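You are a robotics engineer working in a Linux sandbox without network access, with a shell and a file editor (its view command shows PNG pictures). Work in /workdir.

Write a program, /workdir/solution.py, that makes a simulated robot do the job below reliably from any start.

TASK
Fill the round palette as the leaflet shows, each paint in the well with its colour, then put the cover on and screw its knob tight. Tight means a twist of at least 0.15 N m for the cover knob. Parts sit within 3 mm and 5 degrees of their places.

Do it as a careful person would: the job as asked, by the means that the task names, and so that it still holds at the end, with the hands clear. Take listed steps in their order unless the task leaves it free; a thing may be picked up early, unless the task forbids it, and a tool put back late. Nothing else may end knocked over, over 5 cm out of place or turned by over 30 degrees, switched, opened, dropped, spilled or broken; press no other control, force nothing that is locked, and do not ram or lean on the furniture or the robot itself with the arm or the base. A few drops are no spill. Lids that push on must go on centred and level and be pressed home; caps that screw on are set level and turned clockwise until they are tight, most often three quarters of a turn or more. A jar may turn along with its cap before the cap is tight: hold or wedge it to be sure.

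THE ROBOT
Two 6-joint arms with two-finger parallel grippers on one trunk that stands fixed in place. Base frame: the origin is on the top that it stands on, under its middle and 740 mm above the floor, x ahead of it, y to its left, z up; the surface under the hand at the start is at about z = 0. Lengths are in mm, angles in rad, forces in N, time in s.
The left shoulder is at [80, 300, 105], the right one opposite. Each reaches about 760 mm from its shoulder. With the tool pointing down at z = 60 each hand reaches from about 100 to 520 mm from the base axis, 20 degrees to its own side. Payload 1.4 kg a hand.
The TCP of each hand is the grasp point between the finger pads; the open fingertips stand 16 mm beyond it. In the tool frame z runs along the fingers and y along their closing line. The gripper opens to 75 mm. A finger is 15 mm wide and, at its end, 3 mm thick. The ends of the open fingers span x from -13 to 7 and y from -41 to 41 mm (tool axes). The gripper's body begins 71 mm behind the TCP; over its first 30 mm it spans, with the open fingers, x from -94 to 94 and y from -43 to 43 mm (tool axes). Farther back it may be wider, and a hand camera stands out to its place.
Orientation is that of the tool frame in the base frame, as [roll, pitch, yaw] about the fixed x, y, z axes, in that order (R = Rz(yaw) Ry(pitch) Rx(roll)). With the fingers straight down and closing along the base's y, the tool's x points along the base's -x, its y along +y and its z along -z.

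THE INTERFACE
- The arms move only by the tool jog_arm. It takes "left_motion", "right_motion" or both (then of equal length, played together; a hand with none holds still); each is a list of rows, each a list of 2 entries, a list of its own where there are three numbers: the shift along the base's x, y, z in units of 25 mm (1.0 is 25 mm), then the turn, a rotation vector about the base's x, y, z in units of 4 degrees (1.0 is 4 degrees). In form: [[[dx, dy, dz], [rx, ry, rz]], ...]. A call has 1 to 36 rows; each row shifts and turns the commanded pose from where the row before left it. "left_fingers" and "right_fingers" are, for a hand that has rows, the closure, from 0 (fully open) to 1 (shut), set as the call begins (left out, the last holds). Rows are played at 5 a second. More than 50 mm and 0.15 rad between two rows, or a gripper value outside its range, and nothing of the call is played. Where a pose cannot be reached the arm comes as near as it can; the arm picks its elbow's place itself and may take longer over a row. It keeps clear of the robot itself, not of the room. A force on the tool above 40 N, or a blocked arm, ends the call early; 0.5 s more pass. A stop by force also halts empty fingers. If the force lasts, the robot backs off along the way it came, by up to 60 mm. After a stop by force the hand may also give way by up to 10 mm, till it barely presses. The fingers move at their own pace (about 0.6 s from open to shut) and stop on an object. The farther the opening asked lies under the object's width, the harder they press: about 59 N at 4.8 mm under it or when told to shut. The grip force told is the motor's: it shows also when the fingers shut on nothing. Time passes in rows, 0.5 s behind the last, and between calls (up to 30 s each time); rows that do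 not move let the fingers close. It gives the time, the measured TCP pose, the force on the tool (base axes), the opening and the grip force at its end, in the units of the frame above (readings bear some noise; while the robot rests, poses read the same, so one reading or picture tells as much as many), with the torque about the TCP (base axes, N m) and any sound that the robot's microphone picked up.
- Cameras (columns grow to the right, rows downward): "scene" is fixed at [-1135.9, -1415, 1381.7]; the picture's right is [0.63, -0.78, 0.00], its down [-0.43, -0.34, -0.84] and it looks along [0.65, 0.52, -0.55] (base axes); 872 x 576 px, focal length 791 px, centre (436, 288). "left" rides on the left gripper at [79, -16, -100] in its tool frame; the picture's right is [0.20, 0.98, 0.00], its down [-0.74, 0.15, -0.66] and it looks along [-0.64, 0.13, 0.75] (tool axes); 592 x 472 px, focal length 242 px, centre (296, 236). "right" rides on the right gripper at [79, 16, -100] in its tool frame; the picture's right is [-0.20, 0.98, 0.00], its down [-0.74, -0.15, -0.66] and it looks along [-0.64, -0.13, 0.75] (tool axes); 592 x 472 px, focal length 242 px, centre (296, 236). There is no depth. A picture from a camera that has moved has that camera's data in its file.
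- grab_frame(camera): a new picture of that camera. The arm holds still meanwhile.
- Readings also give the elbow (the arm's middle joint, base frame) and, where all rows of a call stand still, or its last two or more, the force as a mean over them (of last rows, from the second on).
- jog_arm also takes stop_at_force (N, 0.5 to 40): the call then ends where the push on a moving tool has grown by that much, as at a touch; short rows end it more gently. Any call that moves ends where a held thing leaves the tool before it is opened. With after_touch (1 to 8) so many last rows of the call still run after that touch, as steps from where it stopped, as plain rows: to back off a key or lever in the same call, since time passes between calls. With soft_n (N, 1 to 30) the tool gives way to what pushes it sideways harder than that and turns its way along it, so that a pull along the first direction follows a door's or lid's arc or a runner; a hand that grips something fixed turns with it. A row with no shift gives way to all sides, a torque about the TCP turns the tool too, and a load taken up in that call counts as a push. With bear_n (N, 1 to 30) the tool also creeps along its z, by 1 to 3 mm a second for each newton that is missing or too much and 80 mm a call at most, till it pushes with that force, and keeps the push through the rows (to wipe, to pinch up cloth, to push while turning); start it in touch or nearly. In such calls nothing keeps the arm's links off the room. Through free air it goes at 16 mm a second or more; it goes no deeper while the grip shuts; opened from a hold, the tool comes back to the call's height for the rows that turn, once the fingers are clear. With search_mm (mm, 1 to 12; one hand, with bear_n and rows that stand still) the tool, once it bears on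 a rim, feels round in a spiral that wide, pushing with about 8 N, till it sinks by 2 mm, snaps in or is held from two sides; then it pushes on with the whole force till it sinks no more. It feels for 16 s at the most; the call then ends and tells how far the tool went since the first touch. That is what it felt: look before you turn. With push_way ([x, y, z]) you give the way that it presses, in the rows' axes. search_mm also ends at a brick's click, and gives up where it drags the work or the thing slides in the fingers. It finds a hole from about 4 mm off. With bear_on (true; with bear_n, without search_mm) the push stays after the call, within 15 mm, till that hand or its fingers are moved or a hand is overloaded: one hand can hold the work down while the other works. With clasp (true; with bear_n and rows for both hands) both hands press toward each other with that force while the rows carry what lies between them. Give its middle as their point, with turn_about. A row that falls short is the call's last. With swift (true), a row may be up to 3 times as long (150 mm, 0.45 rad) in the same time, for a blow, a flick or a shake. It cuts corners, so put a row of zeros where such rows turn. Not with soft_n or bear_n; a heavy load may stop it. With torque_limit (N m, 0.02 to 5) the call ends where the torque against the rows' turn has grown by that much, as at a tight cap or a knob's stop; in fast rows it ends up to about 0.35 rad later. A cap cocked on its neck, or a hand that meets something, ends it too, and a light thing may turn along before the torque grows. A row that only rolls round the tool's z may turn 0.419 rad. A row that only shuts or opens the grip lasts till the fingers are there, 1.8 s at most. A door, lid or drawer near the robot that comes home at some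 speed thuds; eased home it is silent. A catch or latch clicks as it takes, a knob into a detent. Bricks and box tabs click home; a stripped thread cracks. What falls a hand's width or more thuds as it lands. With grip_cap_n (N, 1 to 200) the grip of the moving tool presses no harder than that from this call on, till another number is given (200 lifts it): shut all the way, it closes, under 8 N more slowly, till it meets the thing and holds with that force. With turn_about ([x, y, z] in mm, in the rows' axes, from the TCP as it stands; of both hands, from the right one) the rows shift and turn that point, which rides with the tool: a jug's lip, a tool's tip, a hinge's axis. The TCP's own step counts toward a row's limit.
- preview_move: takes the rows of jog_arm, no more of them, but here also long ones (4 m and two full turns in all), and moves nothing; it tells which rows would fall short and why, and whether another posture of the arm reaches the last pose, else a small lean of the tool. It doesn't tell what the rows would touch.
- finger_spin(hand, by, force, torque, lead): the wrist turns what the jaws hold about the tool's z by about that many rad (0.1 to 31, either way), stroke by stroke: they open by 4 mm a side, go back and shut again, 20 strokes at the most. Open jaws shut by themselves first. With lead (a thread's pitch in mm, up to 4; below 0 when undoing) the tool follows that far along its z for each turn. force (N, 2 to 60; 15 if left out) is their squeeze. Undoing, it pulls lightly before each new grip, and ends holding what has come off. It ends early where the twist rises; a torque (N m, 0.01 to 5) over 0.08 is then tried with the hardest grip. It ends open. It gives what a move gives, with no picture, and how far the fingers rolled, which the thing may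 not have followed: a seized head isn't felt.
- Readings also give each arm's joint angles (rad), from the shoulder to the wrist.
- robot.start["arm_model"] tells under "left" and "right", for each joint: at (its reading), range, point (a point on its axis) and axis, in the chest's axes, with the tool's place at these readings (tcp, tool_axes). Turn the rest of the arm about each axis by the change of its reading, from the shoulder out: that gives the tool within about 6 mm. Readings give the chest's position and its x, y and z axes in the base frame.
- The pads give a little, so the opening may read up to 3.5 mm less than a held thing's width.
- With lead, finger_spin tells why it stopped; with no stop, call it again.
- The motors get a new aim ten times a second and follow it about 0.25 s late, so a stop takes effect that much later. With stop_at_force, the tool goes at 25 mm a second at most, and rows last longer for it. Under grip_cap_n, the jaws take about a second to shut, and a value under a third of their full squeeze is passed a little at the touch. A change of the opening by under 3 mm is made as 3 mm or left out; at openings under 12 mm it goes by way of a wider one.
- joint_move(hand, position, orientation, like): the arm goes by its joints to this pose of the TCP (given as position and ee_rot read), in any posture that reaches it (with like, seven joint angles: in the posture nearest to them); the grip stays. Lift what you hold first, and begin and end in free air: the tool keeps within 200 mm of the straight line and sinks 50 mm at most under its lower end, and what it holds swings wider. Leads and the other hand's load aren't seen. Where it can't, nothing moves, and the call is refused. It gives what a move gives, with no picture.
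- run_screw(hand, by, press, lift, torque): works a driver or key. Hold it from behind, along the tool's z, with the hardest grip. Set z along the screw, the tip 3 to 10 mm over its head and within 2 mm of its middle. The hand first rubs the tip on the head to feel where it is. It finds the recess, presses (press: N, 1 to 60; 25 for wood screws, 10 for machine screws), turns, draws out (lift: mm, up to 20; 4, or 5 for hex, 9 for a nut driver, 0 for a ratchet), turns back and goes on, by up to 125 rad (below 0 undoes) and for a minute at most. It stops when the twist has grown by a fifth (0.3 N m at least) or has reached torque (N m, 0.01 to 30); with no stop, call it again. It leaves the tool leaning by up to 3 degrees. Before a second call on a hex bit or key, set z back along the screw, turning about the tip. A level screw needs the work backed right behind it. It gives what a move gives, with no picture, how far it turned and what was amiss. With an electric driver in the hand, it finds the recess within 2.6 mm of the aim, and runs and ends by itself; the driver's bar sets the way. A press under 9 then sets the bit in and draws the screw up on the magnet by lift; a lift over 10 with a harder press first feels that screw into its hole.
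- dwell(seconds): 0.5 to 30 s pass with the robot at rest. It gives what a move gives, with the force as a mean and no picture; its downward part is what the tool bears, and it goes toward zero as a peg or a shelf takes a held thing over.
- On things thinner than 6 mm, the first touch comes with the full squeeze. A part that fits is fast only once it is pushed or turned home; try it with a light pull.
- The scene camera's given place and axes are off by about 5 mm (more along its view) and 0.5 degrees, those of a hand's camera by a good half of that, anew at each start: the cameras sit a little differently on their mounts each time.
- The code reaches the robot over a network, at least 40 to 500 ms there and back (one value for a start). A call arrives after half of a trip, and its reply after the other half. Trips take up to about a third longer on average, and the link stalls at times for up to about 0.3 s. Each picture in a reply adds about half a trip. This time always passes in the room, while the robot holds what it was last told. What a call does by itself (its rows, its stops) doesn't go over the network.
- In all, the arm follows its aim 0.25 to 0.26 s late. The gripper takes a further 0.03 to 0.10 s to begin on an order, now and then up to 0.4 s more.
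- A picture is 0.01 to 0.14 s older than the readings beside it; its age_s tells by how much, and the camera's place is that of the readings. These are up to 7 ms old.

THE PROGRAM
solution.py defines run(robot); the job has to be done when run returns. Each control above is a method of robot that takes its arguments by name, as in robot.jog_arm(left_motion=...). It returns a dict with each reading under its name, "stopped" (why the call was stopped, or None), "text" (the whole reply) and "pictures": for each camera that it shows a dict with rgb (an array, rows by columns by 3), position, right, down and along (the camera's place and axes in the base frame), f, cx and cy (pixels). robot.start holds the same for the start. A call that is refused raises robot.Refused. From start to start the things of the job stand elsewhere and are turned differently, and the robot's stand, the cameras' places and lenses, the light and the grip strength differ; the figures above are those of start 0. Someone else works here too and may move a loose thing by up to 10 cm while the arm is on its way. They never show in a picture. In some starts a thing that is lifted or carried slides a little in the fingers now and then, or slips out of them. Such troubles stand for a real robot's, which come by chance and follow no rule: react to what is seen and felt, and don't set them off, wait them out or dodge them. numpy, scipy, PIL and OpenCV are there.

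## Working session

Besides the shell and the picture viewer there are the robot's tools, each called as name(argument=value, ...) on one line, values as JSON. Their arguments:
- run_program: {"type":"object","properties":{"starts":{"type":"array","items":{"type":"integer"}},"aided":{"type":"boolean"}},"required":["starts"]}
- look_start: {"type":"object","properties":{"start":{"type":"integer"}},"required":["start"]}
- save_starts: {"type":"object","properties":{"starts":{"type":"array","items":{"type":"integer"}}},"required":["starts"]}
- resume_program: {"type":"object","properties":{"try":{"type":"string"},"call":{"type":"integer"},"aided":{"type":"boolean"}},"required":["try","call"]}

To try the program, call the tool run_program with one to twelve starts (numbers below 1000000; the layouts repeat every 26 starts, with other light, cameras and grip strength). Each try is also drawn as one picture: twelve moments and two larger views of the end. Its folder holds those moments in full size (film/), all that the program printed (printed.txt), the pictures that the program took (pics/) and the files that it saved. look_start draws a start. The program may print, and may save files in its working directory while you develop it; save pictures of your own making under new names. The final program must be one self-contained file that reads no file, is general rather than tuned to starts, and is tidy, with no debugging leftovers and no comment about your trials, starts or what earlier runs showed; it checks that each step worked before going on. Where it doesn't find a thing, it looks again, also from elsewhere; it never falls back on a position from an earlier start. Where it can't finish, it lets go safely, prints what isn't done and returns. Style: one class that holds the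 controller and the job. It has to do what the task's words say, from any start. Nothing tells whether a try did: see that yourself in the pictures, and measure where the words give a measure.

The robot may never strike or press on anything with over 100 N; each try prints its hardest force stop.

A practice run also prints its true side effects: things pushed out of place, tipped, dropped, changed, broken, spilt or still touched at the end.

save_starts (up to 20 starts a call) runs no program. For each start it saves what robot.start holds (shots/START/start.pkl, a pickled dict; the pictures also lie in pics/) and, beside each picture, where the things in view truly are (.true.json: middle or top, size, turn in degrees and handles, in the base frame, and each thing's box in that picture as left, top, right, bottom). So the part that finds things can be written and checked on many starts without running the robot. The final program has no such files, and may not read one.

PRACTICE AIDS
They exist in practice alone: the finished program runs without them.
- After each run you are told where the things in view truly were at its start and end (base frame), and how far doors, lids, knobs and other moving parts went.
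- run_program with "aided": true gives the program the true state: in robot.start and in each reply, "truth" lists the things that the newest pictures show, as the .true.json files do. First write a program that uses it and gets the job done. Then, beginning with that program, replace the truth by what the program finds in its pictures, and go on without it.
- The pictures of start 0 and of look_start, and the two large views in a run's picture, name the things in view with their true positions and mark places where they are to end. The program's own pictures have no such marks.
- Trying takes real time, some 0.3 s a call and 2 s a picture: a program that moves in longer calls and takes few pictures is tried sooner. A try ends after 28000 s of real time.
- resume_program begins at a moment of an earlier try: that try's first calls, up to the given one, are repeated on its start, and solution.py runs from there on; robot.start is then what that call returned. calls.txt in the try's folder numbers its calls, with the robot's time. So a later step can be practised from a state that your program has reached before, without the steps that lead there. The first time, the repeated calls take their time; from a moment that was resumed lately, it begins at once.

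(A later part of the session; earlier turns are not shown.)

```bash
cd /workdir && cat src/z_dev.py src/z_full.py dev33.py; grep -E '!!|plan|survey|hindrance|settle' runs/040_start64/notes.txt | cut -c1-220 | tail -50
```

```text
import pickle, time
np.set_printoptions(suppress=True, linewidth=170, precision=2)
def tname(n): return {'palette':'round palette','cover':'palette cover','knob':'cover knob'}.get(n) or f"{n} paint {kind_of(n)}"
class Spy:
    def __init__(s, robot):
        s.robot, s.start, s.Refused, s.n, s.truth, s.log = robot, robot.start, robot.Refused, 0, {}, []
    def __getattr__(s, name):
        def call(**kw):
            s.n += 1; r = getattr(s.robot, name)(**kw)
            for t in r.get('truth') or []: s.truth[t['name']] = t
            s.log.append((s.n, name, kw, {k: v for k, v in r.items() if k != 'pictures'}))
            return r
        return call
def show(p): return 'None' if p is None else f"{p[:3,3]} yaw {yaw_of(p)/DEG:.1f} lean {lean_of(p)/DEG:.1f}"
def showd(d): return f"rot {d[:3]/DEG} pos {d[3:]}"
class Dev(PaletteJob):
    views = []; lines = []; last_error = None; last_fit = None; events = []
    def note(s, *a): s.lines.append(' '.join([f"[{s.robot.n} t={s.readings['time']:.0f}]"] + [str(x) for x in a]))
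    def event(s, *a): s.note('!!', *a); s.events.append(s.lines[-1])
    def true(s, n):
        t = s.robot.truth.get(tname(n)); return t and (t['centre'], t['yaw'], t['tilt'])
    def q(s): return 'q %.2f' % (s.last_fit.quality if s.last_fit else -1)
    def fit(s, *a, **k):
        s.last_fit = super().fit(*a, **k); return s.last_fit
    def see_load(s, view):
        before = s.arms[view.hand].grip; ok = super().see_load(view); a = s.arms[view.hand]
        s.slid = length(difference(a.grip, before) * [30, 30, 0, 1, 1, 1]) > 2.5
        (s.event if s.slid or not ok else s.note)('load', a.held, ok, showd(difference(a.grip, before)), s.q(), 'w', view.width, 'SLID' if s.slid else '', s.true(a.held))
        return ok
    def plan_fetch(s, due):
        t = time.time(); name, *r = super().plan_fetch(due)
        (s.note if name == due else s.event)('plan', name, r[0], show(r[1] @ TOOL_DOWN), 'at', show(s.known[name]), '%.1fs' % (time.time() - t), 'lw %.0f room %.0f' % (s.leeway(r[0], s.known[name] @ r[1], opening_for(name, r[1])), s.room(name, s.known[name], r[1]))); return name, *r
    def settle(s, hand, tool, rows=14):
        try: super().settle(hand, tool, rows)
        finally: s.note('settle', showd(difference(s.tool_pose(hand), tool)))
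    def shake_down(s, seat, z, width):
        super().shake_down(seat, z, width); s.note('shaken to %.1f z %.1f' % (z, s.load_z()), s.readings['right_contact_force'])
    def gauge_depth(s, z):
        g = s.arms['right'].grip; super().gauge_depth(z); s.event('gauge', s.arms['right'].held, showd(difference(s.arms['right'].grip, g)), s.true(s.arms['right'].held))
    def is_seated(s, view, name, palette):
        ok = super().is_seated(view, name, palette); (s.note if ok else s.event)('seated', name, ok, s.q(), s.true(name)); return ok
    def see_stray(s, view, name, trusted):
        p = super().see_stray(view, name, trusted); s.event('stray', name, show(p), s.q(), s.true(name)); return p
    def hindrance(s, hand, tool, w):
        h = super().hindrance(hand, tool, w)
        if h: s.note('hindrance', hand, h, 'lw %.0f' % s.leeway(hand, tool, w), s.posture_of(hand, tool) * [57.3, 1, 1, 57.3, 57.3, 57.3])
        return h
    def plan_slide(s):
        r = super().plan_slide(); s.event('slide', r[0], r[2], show(s.known['palette'])); return r
    def see_knob(s, view, palette, z):
        z = super().see_knob(view, palette, z); s.note('knob z', z, s.q(), s.true('knob'), s.true('palette')); return z
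    def twist(s, angle, pace, push=0.0, **o):
        ok = super().twist(angle, pace, push, **o); s.note('twist %.2f' % angle, ok, s.readings['right_moment'], s.readings['right_contact_force'], s.readings['right_gripper_force']); return ok
    def takes_twist(s, friction):
        ok = super().takes_twist(friction); s.event('takes twist', ok, 'friction', friction, 'read', s.readings['right_moment'][2]); return ok
    def play(s, hand, path, opening=None, **o):
        try: super().play(hand, path, opening, **o)
        except Failure as e:
            if 'torque_limit' not in o: s.event('play', hand, str(e)[:150], s.readings[hand + '_position'], s.readings[hand + '_grip_width'])
            raise
    def survey(s, wanted):
        if s.missing(wanted): s.note('survey', s.missing(wanted))
        super().survey(wanted)
    def recover(s):
        name = s.due() or 'knob'; s.event('recover', name, s.true(name)); super().recover(); s.event('recovered', show(s.known.get(name)), s.true(name))
    def do(s, name):
        if s.CP: s.checkpoint(name)
        return super().do(name)
    CP = True
    def look(s, hand):
        v = super().look(hand)
        s.views.append(dict(n=s.robot.n, hand=hand, readings={k: x for k, x in s.readings.items() if k != 'pictures'}, state=s.state.copy(), cov=s.covariance.astype(np.float32), known=dict(s.known), seated=list(s.seated), lost=set(s.lost), leaflet=s.leaflet, held=s.arms[hand].held, grip=s.arms[hand].grip))
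        return v
    def dump(s):
        pickle.dump((s.robot.start, s.robot.log, s.views), open('log.pkl', 'wb'))
        open('notes.txt', 'w').write('\n'.join(s.lines) + '\n')
    def checkpoint(s, tag):
        pickle.dump({k: v for k, v in s.__dict__.items() if k not in ('robot', 'views', 'last_fit')}, open(f'cp_{tag}.pkl', 'wb'))
        s.note('checkpoint', tag)
def resumed(robot, path):
    J = Dev.__new__(Dev); J.__dict__.update(pickle.load(open(path, 'rb'))); J.robot = Spy(robot); J.robot.start = None
    return J
def run(robot):
    J = Dev(Spy(robot))
    try:
        J.run()
    finally:
        J.dump()
import sys
from devlib import *
d='runs/'+sys.argv[1]; lo,hi=int(sys.argv[2]),int(sys.argv[3])
J,log,views=load_run(d); ims=[]
for v in views:
    if lo<=v['n']<=hi:
        im=np.array(Image.open(v['file']).convert('RGB'))[::-1,::-1,::-1].copy()
        cv2.putText(im,f"{v['n']} {v['hand']}",(5,20),0,.7,(0,255,255),2); ims.append(im)
cols=3 if len(ims)<=9 else 4
if len(ims)>9: ims=[cv2.resize(i,None,fx=.7,fy=.7,interpolation=cv2.INTER_AREA) for i in ims]
sheet(ims,cols)
for n,name,kw,r in log:
    if lo<=n<=hi and name=='jog_arm':
        h='left' if 'left_motion' in kw else 'right'
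        print(n,h,len(kw[h+'_motion']),r[h+'_position'],r[h+'_contact_force'],np.round(r[h+'_joint angles'],2),r['stopped'], [l for l in r['text'].split('\n') if 'reach' in l or 'short' in l])
[35 t=61] settle rot [-0.11 -0.02  0.01] pos [ 1.17 -0.58 -0.11]
[42 t=70] settle rot [-0.15  0.04 -0.09] pos [-0.04 -0.53 -0.81]
[47 t=78] plan brown right [ 0.   0.  25.5] yaw -60.0 lean 0.0 at [ 146.2  -460.09    0.  ] yaw -0.5 lean 0.0 0.0s lw 30 room 20
[50 t=85] settle rot [0.26 0.26 0.04] pos [-0.89  0.78  0.28]
[52 t=89] settle rot [ 0.25  0.2  -0.09] pos [-0.68  0.47 -0.06]
[59 t=99] settle rot [-0.    0.07 -0.01] pos [-0.26 -0.6  -0.48]
[64 t=107] plan pink left [ 0.   0.  25.5] yaw -90.0 lean 0.0 at [398.99 181.92   0.  ] yaw 17.2 lean 0.0 1.4s lw 60 room 20
[68 t=116] settle rot [0.26 0.31 0.09] pos [-0.56  0.8  -2.66]
[70 t=120] settle rot [-0.11 -0.11 -0.16] pos [ 0.43 -0.06 -0.28]
[77 t=130] settle rot [0.25 0.14 0.01] pos [0.77 0.6  0.38]
[79 t=132] plan pink right [ 0.   0.  25.5] yaw 90.0 lean 0.0 at [320.  40.   0.] yaw 45.0 lean 0.0 0.0s lw 60 room 13
[83 t=143] settle rot [-0.21  0.52  0.12] pos [-0.29 -2.34 -0.31]
[85 t=147] settle rot [-0.11  0.19 -0.11] pos [ 0.22 -0.55 -0.32]
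[92 t=159] settle rot [-0.25  0.63 -0.06] pos [-0.77 -0.6  -0.03]
[97 t=167] plan red right [ 0.   0.  25.5] yaw 90.0 lean 0.0 at [361.58 -44.88   0.  ] yaw -17.0 lean 0.0 0.0s lw 60 room 20
[100 t=175] settle rot [-0.07  0.57 -0.2 ] pos [-0.98 -2.02  0.42]
[102 t=179] settle rot [-0.08  0.02  0.04] pos [ 0.14  0.72 -0.35]
[109 t=189] settle rot [-0.07  0.19 -0.06] pos [-1.18  0.97  0.17]
[114 t=197] plan orange left [ 0.    4.13 21.92] yaw -90.0 lean 16.0 at [499.7   60.99   0.  ] yaw 17.2 lean 0.0 0.7s lw 60 room 16
[118 t=206] settle rot [-0.21  0.07 -0.27] pos [-0.87 -2.15  1.77]
[120 t=209] settle rot [ 0.05  0.21 -0.  ] pos [-0.55  0.86 -1.05]
[122 t=213] settle rot [0.06 0.03 0.27] pos [-0.18  0.94 -0.52]
[129 t=223] settle rot [ 0.21 -0.07  0.09] pos [ 1.   -0.36  1.13]
[131 t=226] plan orange right [ 0.   0.  25.5] yaw 90.0 lean 0.0 at [320. -60.   0.] yaw 30.0 lean 0.0 0.0s lw 60 room 20
[135 t=237] settle rot [-0.24  0.31  0.04] pos [ 0.08 -0.43 -0.35]
[137 t=240] settle rot [0.14 0.14 0.13] pos [-1.26  0.58 -0.11]
[144 t=250] settle rot [0.02 0.22 0.01] pos [-0.23  0.71 -1.53]
[149 t=258] plan yellow right [ 0.   0.  25.5] yaw 90.0 lean 0.0 at [218.86  41.39   0.  ] yaw 26.2 lean 0.0 0.0s lw 60 room 20
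[152 t=265] settle rot [ 0.02 -0.07 -0.05] pos [ 0.63 -1.43  0.41]
[154 t=268] settle rot [-0.23  0.02  0.14] pos [-0.39 -1.39 -0.78]
[156 t=272] settle rot [-0.31  0.12 -0.12] pos [ 0.43 -1.37  0.26]
[163 t=283] settle rot [0.32 0.08 0.  ] pos [-0.59  2.14  1.49]
[168 t=291] plan green right [ 0.   0.  25.5] yaw 90.0 lean 0.0 at [459.71 -49.38   0.  ] yaw 10.2 lean 0.0 0.0s lw 60 room 20
[172 t=300] settle rot [-0.21  0.07  0.  ] pos [-3.23 -1.31 -5.89]
[175 t=307] settle rot [-0.94  1.62 -0.14] pos [-6.92 -5.46  5.82]
[175 t=307] !! recover green ([468.0, -39.0, 10.0], 12.0, 0)
[178 t=311] !! play right the right arm fell short [462.6, -23.8, 44.2] 67.8
[178 t=311] !! recover green ([468.0, -39.0, 10.0], 12.0, 0)
[181 t=315] !! play right the right arm fell short [456.0, -28.7, 45.7] 74.8
[181 t=315] !! recover green ([468.0, -39.0, 10.0], 12.0, 0)
[184 t=318] !! play right the right arm fell short [455.2, -29.2, 51.3] 74.8
[184 t=318] !! recover green ([468.0, -39.0, 10.0], 12.0, 0)
[187 t=322] !! play right the right arm fell short [454.4, -30.0, 55.4] 74.8
[187 t=322] !! recover green ([468.0, -39.0, 10.0], 12.0, 0)
[190 t=325] !! play right the right arm fell short [450.3, -32.1, 60.0] 74.8
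[190 t=325] !! recover green ([468.0, -39.0, 10.0], 12.0, 0)
[193 t=329] !! play right the right arm fell short [447.3, -36.1, 64.7] 74.8
[193 t=329] !! recover green ([468.0, -39.0, 10.0], 12.0, 0)
[196 t=332] !! play right the right arm fell short [445.1, -36.6, 68.1] 74.8
[198 t=334] !! play right the right arm fell short [442.5, -39.8, 73.4] 74.8
```

```bash
cd /workdir && cut -c1-220 runs/040_start68/notes.txt | head -80
```

```text
[0 t=0] survey ['palette', 'black', 'grey', 'red', 'yellow', 'green', 'teal', 'blue', 'purple', 'cover', 'knob']
[42 t=92] checkpoint black
[45 t=96] hindrance right 1 lw 7 [-31.03 130.84  86.8    0.    -0.   -20.5 ]
[46 t=96] hindrance right inf lw -2 [-35.65 125.85  86.8    0.    -0.   -30.88]
[47 t=96] plan black right [ 2.07 -3.58 21.92] yaw -60.0 lean 16.0 at [ 144.54 -332.89    0.  ] yaw -6.5 lean 0.0 3.6s lw 17 room 16
[50 t=103] settle rot [0.11 0.27 0.1 ] pos [-0.25  0.86  0.39]
[52 t=107] settle rot [ 0.08 -0.09  0.02] pos [-0.89  0.45 -0.61]
[56 t=110] load black True rot [0.03 0.01 0.3 ] pos [-0.14 -0.5  -0.01] q 0.88 w 25.7  ([152.0, -331.0, 36.0], -60.0, 1)
[58 t=114] load black True rot [0.04 0.04 0.46] pos [ 0.01 -0.14  0.  ] q 0.86 w 25.7  ([345.0, -461.0, 46.0], -24.0, 0)
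[60 t=119] settle rot [-0.34 -0.82 -0.07] pos [ 0.75 -1.69 13.82]
[60 t=119] !! recover black ([348.0, -462.0, 28.0], -23.0, 1)
[63 t=124] load black True rot [0.07 0.07 0.73] pos [ 0.01 -0.12  0.01] q 0.88 w 25.7  ([300.0, -435.0, 95.0], -23.0, 1)
[63 t=124] !! recovered [ 144.82 -331.88    0.  ] yaw -5.9 lean 0.0 ([300.0, -435.0, 95.0], -23.0, 1)
[65 t=126] load black True rot [ 0.01 -0.02  0.11] pos [-0.01  0.01 -0.  ] q 0.60 w 25.7  ([347.0, -461.0, 48.0], -51.0, 1)
[67 t=132] settle rot [-0.29 -0.99 -0.31] pos [ 1.96 -0.33 14.52]
[67 t=132] !! recover black ([348.0, -460.0, 28.0], -52.0, 1)
[70 t=137] load black True rot [ 0.01 -0.04  0.05] pos [-0.04 -0.03  0.  ] q 0.60 w 25.7  ([325.0, -443.0, 93.0], -52.0, 1)
[70 t=137] !! recovered [ 144.82 -331.88    0.  ] yaw -5.9 lean 0.0 ([325.0, -443.0, 93.0], -52.0, 1)
[72 t=140] load black True rot [-0.02  0.08 -0.19] pos [ 0.05 -0.02 -0.  ] q 0.81 w 25.7  ([347.0, -459.0, 45.0], 7.0, 2)
[74 t=146] settle rot [-0.95 -0.9   0.25] pos [ 1.57 -2.3  14.27]
[74 t=146] !! recover black ([347.0, -461.0, 28.0], 9.0, 1)
[77 t=150] load black True rot [-0.04  0.06 -0.36] pos [-0.01  0.06 -0.  ] q 0.74 w 25.7  ([321.0, -451.0, 92.0], 8.0, 1)
[77 t=150] !! recovered [ 144.82 -331.88    0.  ] yaw -5.9 lean 0.0 ([321.0, -451.0, 92.0], 8.0, 1)
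[79 t=154] load black True rot [-0.06 -0.07 -0.65] pos [ 0.03  0.2  -0.02] q 0.95 w 25.7  ([351.0, -461.0, 49.0], -81.0, 2)
[81 t=160] settle rot [ 0.49 -1.78 -0.47] pos [ 4.4   1.64 14.64]
[81 t=160] !! recover black ([351.0, -457.0, 28.0], -84.0, 2)
[84 t=164] load black True rot [-0.02 -0.04 -0.18] pos [-0.    0.   -0.01] q 0.72 w 25.7  ([355.0, -460.0, 88.0], -84.0, 2)
[84 t=164] !! recovered [ 144.82 -331.88    0.  ] yaw -5.9 lean 0.0 ([355.0, -460.0, 88.0], -84.0, 2)
[86 t=169] load black True rot [ 0.01 -0.    0.1 ] pos [ 0.03  0.01 -0.01] q 0.93 w 25.7  ([345.0, -460.0, 44.0], 36.0, 1)
[88 t=175] settle rot [-1.43 -1.03  0.69] pos [ 3.06 -3.33 14.76]
[88 t=175] !! recover black ([349.0, -463.0, 28.0], 38.0, 2)
[91 t=179] load black True rot [0.04 0.   0.42] pos [-0.03 -0.07 -0.02] q 0.91 w 25.7  ([352.0, -466.0, 88.0], 38.0, 1)
[91 t=179] !! recovered [ 144.82 -331.88    0.  ] yaw -5.9 lean 0.0 ([352.0, -466.0, 88.0], 38.0, 1)
[93 t=185] load black True rot [-0.04 -0.06 -0.38] pos [ 0.09 -0.   -0.01] q 0.86 w 25.7  ([350.0, -462.0, 48.0], -112.0, 1)
[95 t=190] settle rot [ 0.78 -2.87 -0.4 ] pos [ 7.16 -0.43 14.57]
[95 t=190] !! recover black ([355.0, -461.0, 28.0], -113.0, 4)
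[98 t=194] load black True rot [-0.   -0.06 -0.06] pos [-0.09  0.01 -0.01] q 0.74 w 25.7  ([359.0, -464.0, 89.0], -114.0, 3)
[98 t=194] !! recovered [ 144.82 -331.88    0.  ] yaw -5.9 lean 0.0 ([359.0, -464.0, 89.0], -114.0, 3)
[100 t=201] load black True rot [0.01 0.01 0.13] pos [-0.05  0.1  -0.01] q 0.86 w 25.7  ([350.0, -463.0, 49.0], 66.0, 2)
[102 t=207] settle rot [-2.58 -0.91  0.42] pos [ 3.62 -6.25 15.46]
[102 t=207] !! recover black ([351.0, -466.0, 28.0], 68.0, 2)
[105 t=211] load black True rot [0.02 0.01 0.25] pos [-0.06 -0.07 -0.01] q 0.83 w 25.7  ([356.0, -469.0, 87.0], 68.0, 2)
[105 t=211] !! recovered [ 144.82 -331.88    0.  ] yaw -5.9 lean 0.0 ([356.0, -469.0, 87.0], 68.0, 2)
[107 t=218] load black True rot [-0.03 -0.07 -0.29] pos [-0.01 -0.01 -0.01] q 0.69 w 25.7  ([351.0, -462.0, 42.0], -141.0, 1)
[109 t=224] settle rot [-0.23 -4.7   0.42] pos [14.04 -2.07 14.52]
[112 t=232] settle rot [ 0.33 -0.04 -0.36] pos [ 4.32 -2.64 -1.18]
```

```bash
cd /workdir && cat devlib.py; python3 - <<'E'
import pickle, numpy as np
np.set_printoptions(suppress=True, precision=1, linewidth=170)
start,log,views=pickle.load(open('runs/040_start68/log.pkl','rb'))
T={}
for t in start.get('truth') or []: T[t['name']]=t
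for n,name,kw,r in log[:60]:
    for t in r.get('truth') or []:
        if t['name'] in T and np.abs(np.array(T[t['name']]['centre'])-t['centre']).max()>5 and 'black' not in t['name']: print(n,'moved',t['name'],T[t['name']]['centre'],t['centre'])
        T[t['name']]=t
for k,t in T.items(): print(k,t['centre'])
for v in views[:24]:
    print(v['n'],v['hand'],{k:tuple(np.round(p[:3,3]).astype(int).tolist()) for k,p in v['known'].items() if k in('cover','palette')}, len(v['known']))
E
```

```text
import pickle,json,importlib,numpy as np,cv2
from core import *
import core
np.set_printoptions(suppress=True,linewidth=170,precision=2)
class Fake:
    def __init__(s,st): s.start=st
def tname(n): return {'palette':'round palette','cover':'palette cover','knob':'cover knob'}.get(n) or f"{n} paint {kind_of(n)}"
def truth(T,n):
    for t in T:
        if t['name']==tname(n): return upright(*t['centre'][:2],t['foot_top_z'][0],(t['yaw']+(90 if n=='palette' else 0))*DEG)
def draw(view,items,mask=None,scale=2):
    im=np.clip(view.rgb*1.2,0,255).astype(np.uint8)
    if mask is not None: im[mask==0,2]=120
    im=cv2.resize(im,None,fx=scale,fy=scale,interpolation=cv2.INTER_CUBIC)
    for outline,pose in items:
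        px,n,sh=PaletteJob.edge_pixels(PaletteJob,view,'pot',placed(pose,outline))
        for p in px[sh]:
            if np.abs(p).max()<2000: cv2.circle(im,tuple(int(v) for v in p*scale),1,(0,255,0),-1)
    return np.ascontiguousarray(im[::-1,::-1,::-1])
import glob,os
from PIL import Image
def load_run(d):
    st,log,views=pickle.load(open(d+'/log.pkl','rb'))
    files=[f for f in sorted(glob.glob(d+'/pics/*.png'),key=lambda f:int(os.path.basename(f).split('_')[0])) if 'scene' not in f and not os.path.basename(f).startswith('000_')]
    for v,f in zip(views,files): v['file']=f
    J=PaletteJob(Fake(st))
    for h in HANDS: J.see_fingers(J.new_view(h,st['pictures'][h]))
    return J,log,views[:len(files)]
def get_view(J,v,restore=True):
    h=v['hand']; J.readings=v['readings']; J.arms[h].held=v['held']; J.arms[h].grip=v['grip']; J.seated=list(v["seated"]); J.lost=set(v.get("lost",())); J.leaflet=v.get("leaflet"); J.arms[h].looked_from=J.read_joints(h)
    if restore: J.state=v['state'].copy(); J.covariance=v['cov'].astype(float); J.known=dict(v['known'])
    pic=dict(J.robot.start['pictures'][h]); pic['rgb']=np.array(Image.open(v['file']).convert('RGB'))
    return J.new_view(h,pic)
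def crop(view,items,at,scale=4,size=460,mask=None):
    im=draw(view,items,mask,scale); c=(np.array([592,472])-project(view,at))*scale
    return cv2.getRectSubPix(im,(size,size),tuple(c))
def sheet(ims,cols,out='tmp/a.png'):
    ims=list(ims)+[ims[0]*0]*(-len(ims)%cols)
    cv2.imwrite(out,np.vstack([np.hstack(ims[i:i+cols]) for i in range(0,len(ims),cols)]))
def show(p): return 'None' if p is None else f"{p[:3,3]} yaw {yaw_of(p)/DEG:.1f} lean {lean_of(p)/DEG:.1f}"
def load_resumed(base,d):
    J,_,_=load_run(base)
    st,log,vs=pickle.load(open(d+'/log.pkl','rb'))
    files=[f for f in sorted(glob.glob(d+'/pics/*.png'),key=lambda f:int(os.path.basename(f).split('_')[0])) if 'scene' not in f and not os.path.basename(f).startswith('000_')]
    for v,f in zip(vs,files[-len(vs):]): v['file']=f
    return J,log,vs
round palette [350.0, -210.0, 35.0]
blue paint pan [258.0, -29.0, 10.0]
red paint pan [318.0, -25.0, 10.0]
green paint pan [430.0, -27.0, 10.0]
yellow paint pan [273.0, 75.0, 10.0]
purple paint pan [355.0, 75.0, 10.0]
orange paint pan [476.0, 91.0, 10.0]
teal paint pan [269.0, 187.0, 10.0]
pink paint pan [382.0, 216.0, 10.0]
grey paint pot [229.0, -376.0, 10.0]
black paint pot [348.0, -462.0, 28.0]
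brown paint pot [188.0, -442.0, 10.0]
palette cover [453.0, -500.0, 18.0]
cover knob [539.0, 161.0, 9.0]
unfinished study [82.0, -680.0, 33.0]
saucer [57.0, -535.0, 14.0]
palette leaflet [634.0, -115.0, 133.0]
panel rest [82.0, -680.0, 14.0]
3 right {} 3
5 right {'palette': (342, -210, 0)} 6
7 right {'palette': (341, -211, 0)} 7
9 right {'palette': (341, -210, 0)} 9
11 right {'palette': (341, -211, 0)} 9
13 right {'palette': (341, -211, 0)} 9
15 right {'palette': (341, -211, 0)} 9
17 right {'palette': (341, -211, 0)} 9
19 right {'palette': (341, -211, 0)} 9
21 right {'palette': (341, -211, 0)} 9
24 left {'palette': (341, -211, 0)} 9
26 left {'palette': (341, -210, 0)} 12
28 left {'palette': (341, -210, 0)} 12
30 left {'palette': (341, -210, 0)} 13
32 left {'palette': (340, -210, 0)} 13
34 left {'palette': (340, -210, 0)} 13
36 left {'palette': (340, -210, 0)} 13
38 left {'palette': (340, -209, 0)} 13
40 left {'palette': (340, -209, 0)} 13
42 left {'palette': (340, -209, 0)} 13
49 right {'palette': (340, -209, 0)} 13
51 right {'palette': (340, -209, 0)} 13
53 right {'palette': (340, -209, 0)} 13
56 right {'palette': (340, -209, 0)} 13
```

```bash
cd /workdir && cat src/c_see.py
```

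```text
    # ------------------------------------------------------------ seeing

    def look(self, hand):
        """A new picture of a hand's camera, ready for fitting."""
        return self.new_view(hand, self.robot.grab_frame(camera=hand)["pictures"][hand])

    def new_view(self, hand, picture):
        rgb = np.asarray(picture["rgb"], np.float32)
        view = SimpleNamespace(
            hand=hand, joints=self.read_joints(hand), focal=picture["f"], channels={},
            centre=np.array([picture["cx"], picture["cy"]]), width=self.readings[hand + "_grip_width"])
        self.pose_view(view)
        view.clear = self.unhidden(view, np.ones(rgb.shape[:2], np.uint8),
                                   [carry(view.tool, hull) for hull in gripper_hulls(view.width)])
        arm = self.arms[hand]
        self.drift(hand, length(view.joints - arm.looked_from))
        arm.looked_from = view.joints
        body = [(x, y, z) for x, z in ((-14, -105), (-14, -115), (-6, -80)) for y in range(-15, 16)]
        pixels = np.minimum(project(view, carry(view.tool, body)), np.array(rgb.shape[1::-1]) - 6)
        arm.greys.append(sample(cv2.blur(rgb, (9, 9)), pixels).mean(0))
        arm.levels.append(np.median(rgb[view.clear > 0, 1]))
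        grey = np.sum(arm.greys, 0)
        view.rgb = rgb * (grey[1] / grey * 100 / np.median(arm.levels)).astype(np.float32)
        view.hsv = cv2.cvtColor(cv2.GaussianBlur(view.rgb, (0, 0), 1.0), cv2.COLOR_RGB2HSV)
        return view

    def pose_view(self, view):
        view.tool = self.true_pose(view.hand, view.joints)
        view.pose = view.tool @ self.mount_of(view.hand)

    @staticmethod
    def unhidden(view, clear, hulls):
        """A copy of the mask clear without what lies behind these hulls, or at the border."""
        clear = clear.copy()
        for hull in hulls:
            if ((hull - view.pose[:3, 3]) @ view.pose[:3, 2]).min() > 5:
                corners = cv2.convexHull(np.round(project(view, hull)).astype(np.int32))
                cv2.fillConvexPoly(clear, corners, 0)
                cv2.polylines(clear, [corners], True, 0, 5)
        cv2.rectangle(clear, (0, 0), (clear.shape[1] - 1, clear.shape[0] - 1), 0, 7)
        return clear

    @staticmethod
    def channel(view, name):
        """The grey picture in which a thing's outline shows best, and its blurred gradient."""
        key = name if name in (*PANS, "paints") else "dark" if name in ("knob", "fingers") else "white"
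        if key not in view.channels:
            if key in PANS:
                tint = np.array(PAINTS[key][3], np.float32)
                image = view.rgb @ unit(tint.mean() - tint).astype(np.float32)
            elif key == "paints":
                image = -100 * np.ptp(view.rgb, axis=2) / (view.rgb.max(2) + 20)
            else:
                image = 2 * view.rgb.mean(2) if key == "dark" else view.rgb[..., 1:].mean(2)
            soft = cv2.GaussianBlur(image, (0, 0), 1.1)
            gradient = np.stack(np.gradient(soft)[::-1], -1)
            view.channels[key] = cv2.GaussianBlur(image, (0, 0), 0.6), gradient
        return view.channels[key]

    def edge_pixels(self, view, name, edges, shifts=np.zeros(3)):
        """Pixels of placed edges, their normals towards the bright side, and which of them show."""
        places = edges[:, 0] + shifts
        pixels = project(view, places)
        along = unit(project(view, places + 0.2 * edges[:, 1]) - pixels)
        normals = np.stack([-along[..., 1], along[..., 0]], -1)
        bright = project(view, places + 0.2 * edges[:, 2]) - pixels
        bright += 1e-6 * sample(self.channel(view, name)[1], pixels)
        normals *= np.sign((bright * normals).sum(-1, keepdims=True))
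        return pixels, normals, ((view.pose[:3, 3] - places) * edges[:, 3]).sum(-1) >= 0

    def match(self, view, name, outline, pose, shifts, clear):
        """For each shift of pose, how well the outline lies on edges of the picture (0 to 1)."""
        edges = placed(pose, outline[::1 + len(outline) // 70])
        pixels, normals, shows = self.edge_pixels(view, name, edges, shifts[:, None])
        shows &= sample(clear, pixels) > 0
        gradient = sample(self.channel(view, name)[1], pixels)
        strength = (gradient * normals).sum(-1) / (length(gradient) + 2.0)
        return (strength * shows).sum(1) / (shows.sum(1) + 0.15 * len(edges))

    def best_match(self, view, name, outline, poses, shifts, clear):
        scores = np.array([self.match(view, name, outline, pose, shifts, clear) for pose in poses])
        which, shift = np.unravel_index(scores.argmax(), scores.shape)
        return frame(shifts[shift]) @ poses[which]

    @staticmethod
    def find_edges(image, pixels, normals, reach, least):
        """How far along each normal the steepest rise lies, and whether it is at least so steep."""
        steps = np.arange(-reach - 1, reach + 1.01, 0.25)
        spots = pixels[:, None] + normals[:, None] * steps[:, None] - 0.5
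        along = (normals[:, ::-1] * [-1, 1])[:, None]
        profile = sum(cv2.remap(image, (spots + side * along).astype(np.float32), None, cv2.INTER_CUBIC,
                                borderMode=cv2.BORDER_REPLICATE) for side in (-1, 0, 1)) / 3
        rise = profile[:, 4:] - profile[:, :-4]
        peak = rise[:, 1:-1].argmax(1) + 1
        before, top, after = (rise[np.arange(len(peak)), peak + i] for i in (-1, 0, 1))
        offsets = steps[peak + 2] + 0.125 * np.clip(
            (before - after) / np.minimum(before - 2 * top + after, -1e-6), -2, 2)
        return offsets, (top > least) & (np.abs(offsets) < reach)

    def fit(self, view, name, outline, pose, prior, clear, reaches=(4, 3, 2, 1.5, 1.5)):
        """Fit an outline to the picture, starting from pose.  prior is a pose and its covariance."""
        image, stiffness = self.channel(view, name)[0], np.linalg.inv(prior[1])
        for reach in reaches:
            edges = placed(pose, outline)
            pixels, normals, shows = self.edge_pixels(view, name, edges)
            used = shows & (sample(clear, pixels) > 0)
            if used.sum() < 12:
                return None
            places, pixels, normals = edges[used, 0], pixels[used], normals[used]
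            offsets, sharp = self.find_edges(image, pixels, normals, reach,
                                             0.8 + 0.02 * sample(view.hsv[..., 2], pixels))
            by_shift = np.stack([((project(view, places + 0.05 * axis) - pixels) * normals).sum(1)
                                 for axis in np.eye(3)], 1) / 0.05
            rows = np.hstack([np.cross(places - pose[:3, 3], by_shift), by_shift])
            step, errors = np.zeros(6), offsets
            for scale in np.array([0.7, 0.4, 0.25, 0.25]) * reach:
                weights = sharp / (1 + (errors / scale) ** 2) ** 2 / 0.4 ** 2
                information = rows.T @ (rows * weights[:, None]) + stiffness
                step = np.linalg.solve(information, rows.T @ (weights * offsets)
                                       + stiffness @ difference(prior[0], pose))
                errors = offsets - rows @ step
            pose = nudged(pose, step)
        quality = (sharp & (np.abs(errors) < 0.47 * reach)).mean()
        if name == "palette":
            tilt = scale = 0.001
        else:
            tilt, scale = 0.006, max(0.006, 0.2 / length(pixels.std(0)), 0.1 * (0.85 - quality))
        ray = np.r_[0, 0, 0, pose[:3, 3] - view.pose[:3, 3]] * scale
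        bias = np.outer(ray, ray) + np.diag([tilt, tilt, 0.001, 0.1, 0.1, 0.1]) ** 2
        return SimpleNamespace(pose=pose, covariance=2 * np.linalg.inv(information) + bias,
                               count=used.sum(), shown=used.sum() / shows.sum(), quality=quality)

    def table_prior(self, view, pose):
        """What is known beforehand of a thing that stands level near pose."""
        states = self.arms[view.hand].states
        by_arm = self.sensitivity(view.hand, view.joints, pose[:3, 3])
        doubt = by_arm @ self.covariance[states, states] @ by_arm.T
        return pose, 2 * doubt + np.diag([0.025, 0.025, 0.3, 10, 10, 2.5]) ** 2

    def see_fingers(self, view):
        """Learn from the sight of the wide open fingers how the camera sits on the hand."""
        outline, everywhere = OUTLINES["fingers"], np.ones_like(view.clear)
        shifts = np.concatenate([grid(8, 1) + [0, 0, depth] for depth in (-4, 0, 4)]) @ view.pose[:3, :3].T
        guess = self.best_match(view, "fingers", outline, [view.tool], shifts, everywhere)
        prior = view.tool, np.diag([0.002] * 3 + [4] * 3) ** 2
        fit = self.fit(view, "fingers", outline, guess, prior, everywhere, (3, 2, 1.5))
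        if fit and fit.quality > 0.8:
            states = self.arms[view.hand].states
            rows = np.zeros((3, len(self.state)))
            rows[:, states.start + 10:states.stop] = -self.sensitivity(
                view.hand, view.joints, view.tool[:3, 3])[3:, 10:]
            self.learn(rows, (fit.pose - view.tool)[:3, 3], fit.covariance[3:, 3:] + np.eye(3) * 0.3 ** 2)

    def palette_mask(self, view, palette, names):
        """Where the palette is hidden neither by the named parts nor by the hand and its load."""
        arm = self.arms[view.hand]
        hulls = [carry(palette, HULLS["palette"])]
        hulls += [carry(palette @ seat_of(name), HULLS[kind_of(name)]) for name in names]
        if arm.held:
            hulls.append(carry(view.tool @ arm.grip, HULLS[kind_of(arm.held)]))
        return self.unhidden(view, view.clear, hulls)

    def palette_guess(self, view):
        """The palette's pose from its dabs of colour, or None."""
        dabs, pixels, spots = [], [], []
        for colour, bearing in PANS.items():
            _, _, stats, centres = cv2.connectedComponentsWithStats(
                paint_mask(view.hsv, colour).astype(np.uint8) & view.clear)
            for size, pixel in zip(stats[1:, 4], centres[1:] + 0.5):
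                spot, right, below = cast(view, pixel + [[0, 0], [1, 0], [0, 1]], RIM_Z)
                area = size * length(np.cross(right - spot, below - spot))
                if size < 8 or area < 30 or area > (2500 if colour in self.seated else 550):
                    continue
                radius, z = (DAB_RADII[1], RIM_Z) if area < 130 else (DAB_RADII[0], FLOOR_Z)
                if area >= 130 and colour in self.seated:
                    z += HEIGHT["pan"]
                dabs.append([radius * np.cos(bearing * DEG), radius * np.sin(bearing * DEG), z])
                pixels.append(pixel)
                spots.append(cast(view, pixel, z))
        dabs, pixels, spots = np.array(dabs), np.array(pixels), np.array(spots)
        pose, agreed = None, np.zeros(len(dabs), bool)
        for i, j in itertools.combinations(range(len(dabs)), 2):
            model, seen = (dabs[i] - dabs[j])[:2], (spots[i] - spots[j])[:2]
            if length(model) > 50 and abs(length(seen) / length(model) - 1) < 0.12:
                turn = upright(0, 0, 0, np.arctan2(seen[1], seen[0]) - np.arctan2(model[1], model[0]))
                guess = frame((spots[i] - carry(turn, dabs[i])) * [1, 1, 0]) @ turn
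                near = length(carry(guess, dabs) - spots) < 9
                if near.sum() > max(agreed.sum(), 3):
                    pose, agreed = guess, near
        if pose is None:
            return None
        start, doubt = self.table_prior(view, pose)
        for scale in (8, 4, 2, 1.5, 1.5):
            now = project(view, carry(pose, dabs[agreed]))
            rows = np.stack([(project(view, carry(nudged(pose, 1e-3 * axis), dabs[agreed])) - now).ravel()
                             for axis in np.eye(6)], 1) / 1e-3
            errors = pixels[agreed] - now
            weights = np.repeat(1 / (1 + (length(errors) / scale) ** 2), 2)
            stiffness = np.linalg.inv(doubt)
            pose = nudged(pose, np.linalg.solve(
                rows.T @ (rows * weights[:, None]) + stiffness,
                rows.T @ (weights * errors.ravel()) + stiffness @ difference(start, pose)))
        return pose

    def fit_bare_palette(self, view, guess):
        """Fit the palette by its own edges alone."""
        outline, clear = OUTLINES["palette"], self.palette_mask(view, guess, self.seated)
        start = self.best_match(view, "palette", outline, [guess], grid(4.5, 1.5), clear)
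        prior = self.table_prior(view, upright(*start[:2, 3], 0, yaw_of(start)))
        fit = self.fit(view, "palette", outline, start, prior, clear)
        return fit if fit and fit.count > 60 and fit.quality > 0.55 else None

    def fit_full_palette(self, view, guess):
        """Fit the palette by the pans in it, which have some play, and then by what shows of its edges."""
        paints = [placed(seat_of(name), OUTLINES["pan"][::3]) for name in self.seated if name in PANS]
        if len(paints) < 4:
            return None
        outline = np.concatenate(paints)
        clear = self.palette_mask(view, guess, [name for name in self.seated if name in ("cover", "knob")])
        start = self.best_match(view, "paints", outline, [guess], grid(7.5, 1.5), clear)
        prior = self.table_prior(view, upright(*start[:2, 3], 0, yaw_of(start)))
        rough = self.fit(view, "paints", outline, start, prior, clear, (12, 9, 6, 4, 3))
        if not rough or rough.count < 60 or rough.quality < 0.7:
            return None
        prior = rough.pose, rough.covariance + np.diag([0.003, 0.003, 0.005, 0.5, 0.5, 0.5]) ** 2
        clear = self.palette_mask(view, rough.pose, self.seated)
        fit = self.fit(view, "palette", OUTLINES["palette"], rough.pose, prior, clear, (3, 2, 1.5, 1.5))
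        return fit if fit and fit.quality > 0.55 else None

    def see_palette(self, view):
        """The palette's pose in this view, or None."""
        guesses = [guess for guess in (self.palette_guess(view), self.known.get("palette")) if guess is not None]
        fit = next(filter(None, (self.fit_full_palette(view, guess) for guess in guesses)), None)
        fit = fit or max(filter(None, (self.fit_bare_palette(view, guess) for guess in guesses)),
                         key=lambda found: found.quality, default=None)
        if not fit:
            return None
        pose = self.absorb(view, "palette", fit)
        if pose is not None:
            yaw, x, y = self.state[self.states_of("palette")]
            self.known["palette"] = upright(x, y, 0, yaw)
        return pose

    def guesses(self, view, name, z=0.0):
        """Upright poses at the level z at which the picture may show a part, the likeliest first."""
        kind, top = kind_of(name), z + HEIGHT[kind_of(name)]
        outline, found = OUTLINES[kind], []
        if kind == "pan":
            _, _, stats, centres = cv2.connectedComponentsWithStats(
                paint_mask(view.hsv, name).astype(np.uint8) & view.clear)
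            for size, pixel in zip(stats[1:, 4], centres[1:] + 0.5):
                spot, right, below = cast(view, pixel + [[0, 0], [1, 0], [0, 1]], top)
                area = size * length(np.cross(right - spot, below - spot))
                if size > 100 and 600 < area < 3200 and length(spot - view.pose[:3, 3]) < 430:
                    poses = [upright(*spot[:2], z, yaw) for yaw in np.arange(0, 360, 6) * DEG]
                    found.append(self.best_match(view, name, outline, poses,
                                                 grid(6 if area > 1400 else 12, 2), view.clear))
            return found
        shifts = grid(330, 1) + view.tool[:3, 3] * [1, 1, 0]
        pixels = project(view, shifts + [0, 0, top])
        hsv, shown = sample(view.hsv, pixels), sample(view.clear, pixels) > 0
        wood = wood_mask(hsv) & shown
        around = cv2.blur(np.float32(wood).reshape(661, 661), (61, 61)).ravel()
        dark = hsv[:, 2] < {"pot": 150, "cover": 85, "knob": 60}[kind]
        likely = self.gaps(name, shifts) < RADIUS[kind] if z else around > 0.25
        shifts = shifts[dark & shown & ~wood & likely] + [0, 0, z]
        middle = outline[length(outline[:, 0]) < 50]
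        scores = self.match(view, name, middle[::3], np.eye(4), shifts, view.clear)
        while len(found) < 8 and len(scores) and scores.max() > 0.2:
            best = shifts[scores.argmax()]
            found.append(frame(best))
            scores[length(shifts - best) < 12] = 0
        return found

    def looks_like(self, view, name, pose):
        """Whether the colours at this pose are those of the named part."""
        kind = kind_of(name)

        def colours(points, image=view.hsv):
            pixels = project(view, carry(pose, points + [0, 0, HEIGHT[kind]]))
            return sample(image, pixels[sample(view.clear, pixels) > 0])

        inside = colours(np.concatenate([radius * spokes(16) for radius in (6.5, 8, 9.5)]))
        if len(inside) < 10:
            return False
        _, saturation, value = np.median(inside, 0)
        if kind == "pan":
            return paint_mask(colours(grid(14, 2)), name).mean() > 0.4
        if kind == "knob":
            return value < 75 and saturation < 0.3
        if kind == "cover":
            return value > 50 and saturation < 0.2 and colours(spokes(8) * 2)[:, 2].sum() < 8 * 0.7 * value
        return self.paint_in_pot(view, pose) == name

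    @staticmethod
    def paint_in_pot(view, pose):
        """The paint in a pot at this pose, told by its shade against the white rim beside it; or None."""
        out = spokes(32)
        pixels = np.float32([project(view, carry(pose, radius * out + [0, 0, HEIGHT["pot"]]))
                             for radius in (9.5, 12.75, 16)])
        shown = sample(view.clear, pixels).all(0)
        far = (out @ carry(inverse(pose), view.pose[:3, 3]) < 0)[shown]
        paint, rim, outside = cv2.remap(view.rgb, pixels - 0.5, None, cv2.INTER_LINEAR)[:, shown] + 1
        if shown.sum() < 8 or (rim[far, 2] > 1.15 * outside[far, 2]).sum() < 0.5 * far.sum():
            return None
        shade, redness = np.median(paint[:, 1] / rim[:, 1]), np.median(1 - paint[:, 2] / paint[:, 0])
        if shade > 0.8:
            return None
        return "brown" if redness > 0.2 else "black" if shade < 0.42 else "grey"

    def on_wood(self, view, name, pose):
        """Whether there is bare table round a part, as there is not round its print on the leaflet."""
        reach = 41 if name in PANS else 16
        pixels = project(view, carry(pose, np.concatenate([(reach + gap) * spokes(32) for gap in (8, 22)])))
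        hsv = sample(view.hsv, pixels[sample(view.clear, pixels) > 0])
        return wood_mask(hsv).sum() > 0.35 * len(hsv) + 2

    def see_part(self, view, name, search=True, trusted=False):
        """The pose of a part that stands on the table, or None.

        Without search, it is only looked for near its known place; if trusted, it is taken to be
        the same part there even though its colours are lost in the hand's shade."""
        outline = OUTLINES[kind_of(name)]

        def starts():
            if name in self.known and self.known[name][2, 3] == 0:
                yield self.best_match(view, name, outline, [self.known[name]], grid(14, 1), view.clear)
            if search:
                yield from self.guesses(view, name)

        for guess in starts():
            fit = self.fit(view, name, outline, guess, self.table_prior(view, guess), view.clear)
            if not fit or fit.shown < 0.55:
                continue
            off = length((fit.pose - self.known[name])[:2, 3]) if name in self.known else np.inf
            sight = (view.pose - fit.pose)[:3, 3]
            if fit.quality < (0.5 if name == "knob" and length(sight) < 200 and off < 30 else 0.7):
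                continue
            if not (trusted and off < 8 or self.looks_like(view, name, fit.pose)):
                continue
            plain = fit.quality > (0.88 if name in POTS else 0.78) and self.on_wood(view, name, fit.pose)
            steep = unit(sight)[2] > 0.47 or length(sight) < 170
            pose = self.absorb(view, name, fit) if steep and (off < 30 or plain) else None
            if pose is not None:
                self.known[name] = upright(*pose[:2, 3], 0, yaw_of(pose))
                return pose
        return self.see_stray(view, name, trusted) if name in self.lost else None

    def see_stray(self, view, name, trusted):
        """The pose of a part that has fallen onto something and lies there, perhaps askew; or None."""
        outline, top, camera = OUTLINES[kind_of(name)], HEIGHT[kind_of(name)], view.pose[:3, 3]
        highest = 50 if name == "knob" else 60

        def starts():
            if name in self.known:
                yield self.best_match(view, name, outline, [self.known[name]], grid(10, 1), view.clear), 0.06, 2
            for guess in self.guesses(view, name, RIM_Z):
                for step in (1, 0.4, 0.15):
                    middle = carry(guess, [0, 0, top])
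                    leans = np.vstack([np.zeros(3), 12 * DEG * spokes(6), 24 * DEG * spokes(12)])
                    rises = np.outer([-16, -8, 0, 8, 16, 24], (middle - camera) / (middle - camera)[2])
                    poses = [frame(middle + step * rise, step * lean) @ frame(-middle) @ guess
                             for rise in rises for lean in leans]
                    guess = self.best_match(view, name, outline, poses, step * grid(3, 1.5), view.clear)
                yield guess, 0.15, 6

        for guess, turn, rise in starts():
            prior = guess, np.diag([turn, turn, 0.3, 10, 10, rise]) ** 2
            fit = self.fit(view, name, outline, guess, prior, view.clear, (6, 4, 3, 2, 1.5, 1.5))
            if not fit or fit.shown < 0.55 or fit.quality < 0.75 or not 1 < fit.pose[2, 3] < highest:
                continue
            same = trusted and name in self.known and length((fit.pose - self.known[name])[:3, 3]) < 8
            if self.gaps(name, fit.pose[:3, 3] * [1, 1, 0]) < RADIUS[kind_of(name)] and (
                    same or self.looks_like(view, name, fit.pose) and not self.hides_ring(view, fit.pose, top)):
                self.known[name] = fit.pose
                return fit.pose
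        return None

    def hides_ring(self, view, pose, top):
        """Whether what seems a part's top is rather one of the palette's rings, or a pot in it."""
        if "palette" not in self.known:
            return False
        rings = [carry(self.known["palette"] @ seat_of(pot), [0, 0, HEIGHT["pot"] if pot in self.seated else 9])
                 for pot in POTS]
        return length(project(view, np.array(rings)) - project(view, carry(pose, [0, 0, top]))).min() < 6

    def see_leaflet(self, view):
        """Add to the map of the bare table, and place the leaflet in the gap that it leaves there."""
        pixels = project(view, TABLE)
        weights = sample(view.clear, pixels) * unit(view.pose[:3, 3] - TABLE)[..., 2] ** 4
        self.bare += weights * np.where(wood_mask(sample(view.hsv, pixels)), 3, -1)
        x, y = np.abs(np.mgrid[-10:11, -50:51] * 5.0 - [[[22.5]], [[0]]])
        inside = (x < 25) & (y < LEAFLET_WIDTH / 2)
        pattern = np.where(inside, -1.0, x < 50) * np.where(y > LEAFLET_WIDTH / 2 - 40, 3, 1)
        scores = cv2.filter2D(np.tanh(self.bare * 50), -1, pattern, borderType=cv2.BORDER_CONSTANT)
        scores[TABLE[..., 0] < 300] = 0
        self.leaflet = TABLE.reshape(-1, 3)[scores.argmax()] - [8, 0, 0] if scores.max() > 600 else None

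    def see_all(self, view, sought=()):
        """Bring the known places up to date, and search the whole picture for the things sought.

        Gives the poses of the loose parts as this view shows them."""
        palette, due = self.see_palette(view), self.due()
        if palette is not None and due in self.lost and self.is_seated(view, due, palette):
            self.take_as_seated(due)
        loads = [arm.held for arm in self.arms.values()]
        seen = {name: self.see_part(view, name, name in sought or name in PANS)
                for name in PARTS if name not in self.seated and name not in loads}
        self.see_leaflet(view)
        return seen

    def see_load(self, view):
        """Find how the held part lies in the fingers.  Tells whether it was seen there."""
        arm = self.arms[view.hand]
        name, outline, expected = arm.held, HELD_OUTLINES[kind_of(arm.held)], view.tool @ arm.grip
        axes, clear = np.kron(np.eye(2), view.tool[:3, :3]), view.clear
        if name in POTS and expected[2, 3] < POST_Z - 30 and "palette" in self.known:
            post = cylinder(5, expected[2, 3] + HEIGHT["pot"], POST_Z)
            clear = self.unhidden(view, clear, [carry(self.known["palette"], post)])

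        def fitted(guess, spread):
            prior = expected, axes @ np.diag(spread) ** 2 @ axes.T
            return self.fit(view, name, outline, guess, prior, clear, (2.5, 2, 1.5, 1.5))

        fit = fitted(expected, [0.005, 0.004, 0.03, 1.5, 0.7, 0.1])
        quality = fit.quality if fit and length((fit.pose - expected)[:3, 3]) < 1.8 else 0
        if quality < 0.55:
            turns = itertools.product((-10, -5, 0, 5, 10) if name in PANS else (0,), range(-40, 41, 5))
            poses = [view.tool @ frame((0, 0, 8), np.array([sway, tilt, 0]) * DEG) @ frame((0, 0, -8)) @ arm.grip
                     for sway, tilt in turns]
            shifts = grid(12, 1)[:, [0, 2, 1]] @ view.tool[:3, :3].T
            slid = fitted(self.best_match(view, name, outline, poses, shifts, clear),
                          [0.05, 0.1, 0.03, 4, 0.7, 3])
            if slid and slid.count > 32 and slid.quality > max(quality + 0.2, 0.6):
                fit = slid
        if not fit or fit.quality < 0.4:
            return False
        arm.grip = inverse(view.tool) @ fit.pose
        return True

    def is_seated(self, view, name, palette):
        """Whether a part sits in its seat, level and right down; the knob, whether it is on the post."""
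        if length((view.pose - palette)[:3, 3]) > 330:
            return False
        if name == "knob":
            return self.see_knob(view, palette, POST_Z - 8) is not None
        seat = palette @ seat_of(name)
        prior = seat, np.diag([0.03, 0.03, 0.03, 1.5, 1.5, 1.5]) ** 2
        clear = self.palette_mask(view, palette, []) if name in POTS else view.clear
        fit = self.fit(view, name, OUTLINES[kind_of(name)], seat, prior, clear)
        if not fit or fit.quality < (0.5 if name == "cover" else 0.7):
            return False
        error, ray = difference(fit.pose, seat), unit(view.pose[:3, 3] - seat[:3, 3])
        return length(np.cross(error[3:], ray)) < 2.2 and -7 < error[3:] @ ray < 4 and length(error[:2]) < 3 * DEG

    def see_knob(self, view, palette, z):
        """How high the knob's foot is on the post, looking near z; None if it isn't there."""
        outline, shifts = OUTLINES["knob"], np.outer(np.arange(-6, 6, 0.5), [0, 0, 1])
        guess = self.best_match(view, "knob", outline, [raised(palette, z)], shifts, view.clear)
        prior = guess, np.diag([0.003, 0.003, 0.01, 0.2, 0.2, 3]) ** 2
        fit = self.fit(view, "knob", outline, guess, prior, view.clear)
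        return (inverse(palette) @ fit.pose)[2, 3] if fit and fit.quality > 0.45 else None
```

```bash
cd /workdir && python3 dev33.py 040_start68 3 21 >/dev/null; cp tmp/a.png tmp/b.png; python3 dev33.py 040_start64 168 182
```

```text
169 right 10 [479.7, -18.2, 70.6] [-7.4, -5.8, -4.2] [ 0.66  0.98  0.    0.59  1.41  1.55 -1.13] None []
171 right 10 [491.5, -1.8, 60.7] [1.7, 1.2, 0.0] [ 0.68  1.05  0.    0.5   1.39  1.55 -1.13] None []
172 right 11 [466.4, -18.7, 52.3] [2.7, 1.8, -0.7] [ 0.68  1.    0.    0.63  1.42  1.55 -1.13] None []
174 right 15 [459.8, -25.6, 31.6] [-3.5, -2.3, -2.0] [ 0.68  1.02  0.    0.67  1.43  1.55 -1.13] None []
175 right 14 [463.1, -23.0, 43.5] [-0.9, -0.6, -0.8] [ 0.68  1.    0.    0.66  1.42  1.55 -1.13] None []
177 right 3 [461.4, -24.3, 41.0] [-0.9, -0.1, 0.0] [ 0.68  1.    0.    0.67  1.42  1.55 -1.13] None []
178 right 10 [462.6, -23.8, 44.2] [2.3, 2.0, -1.3] [ 0.68  1.    0.    0.65  1.43  1.55 -1.14] None ['right hand out of reach, approached as far as the arm can: row 3 (row 3: joint 4 at its end (1 is at the shoulder); short by 11.0 mm and 0.017 rad)']
180 right 3 [459.8, -25.2, 41.9] [2.6, 1.9, 0.3] [ 0.68  1.    0.    0.67  1.43  1.55 -1.14] None []
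181 right 9 [456.0, -28.7, 45.7] [2.9, 2.2, -0.9] [ 0.68  0.98  0.    0.69  1.44  1.55 -1.14] None ['right hand out of reach, approached as far as the arm can: row 1 (row 1: joint 4 at its end (1 is at the shoulder); short by 6.0 mm and 0.017 rad)']
```

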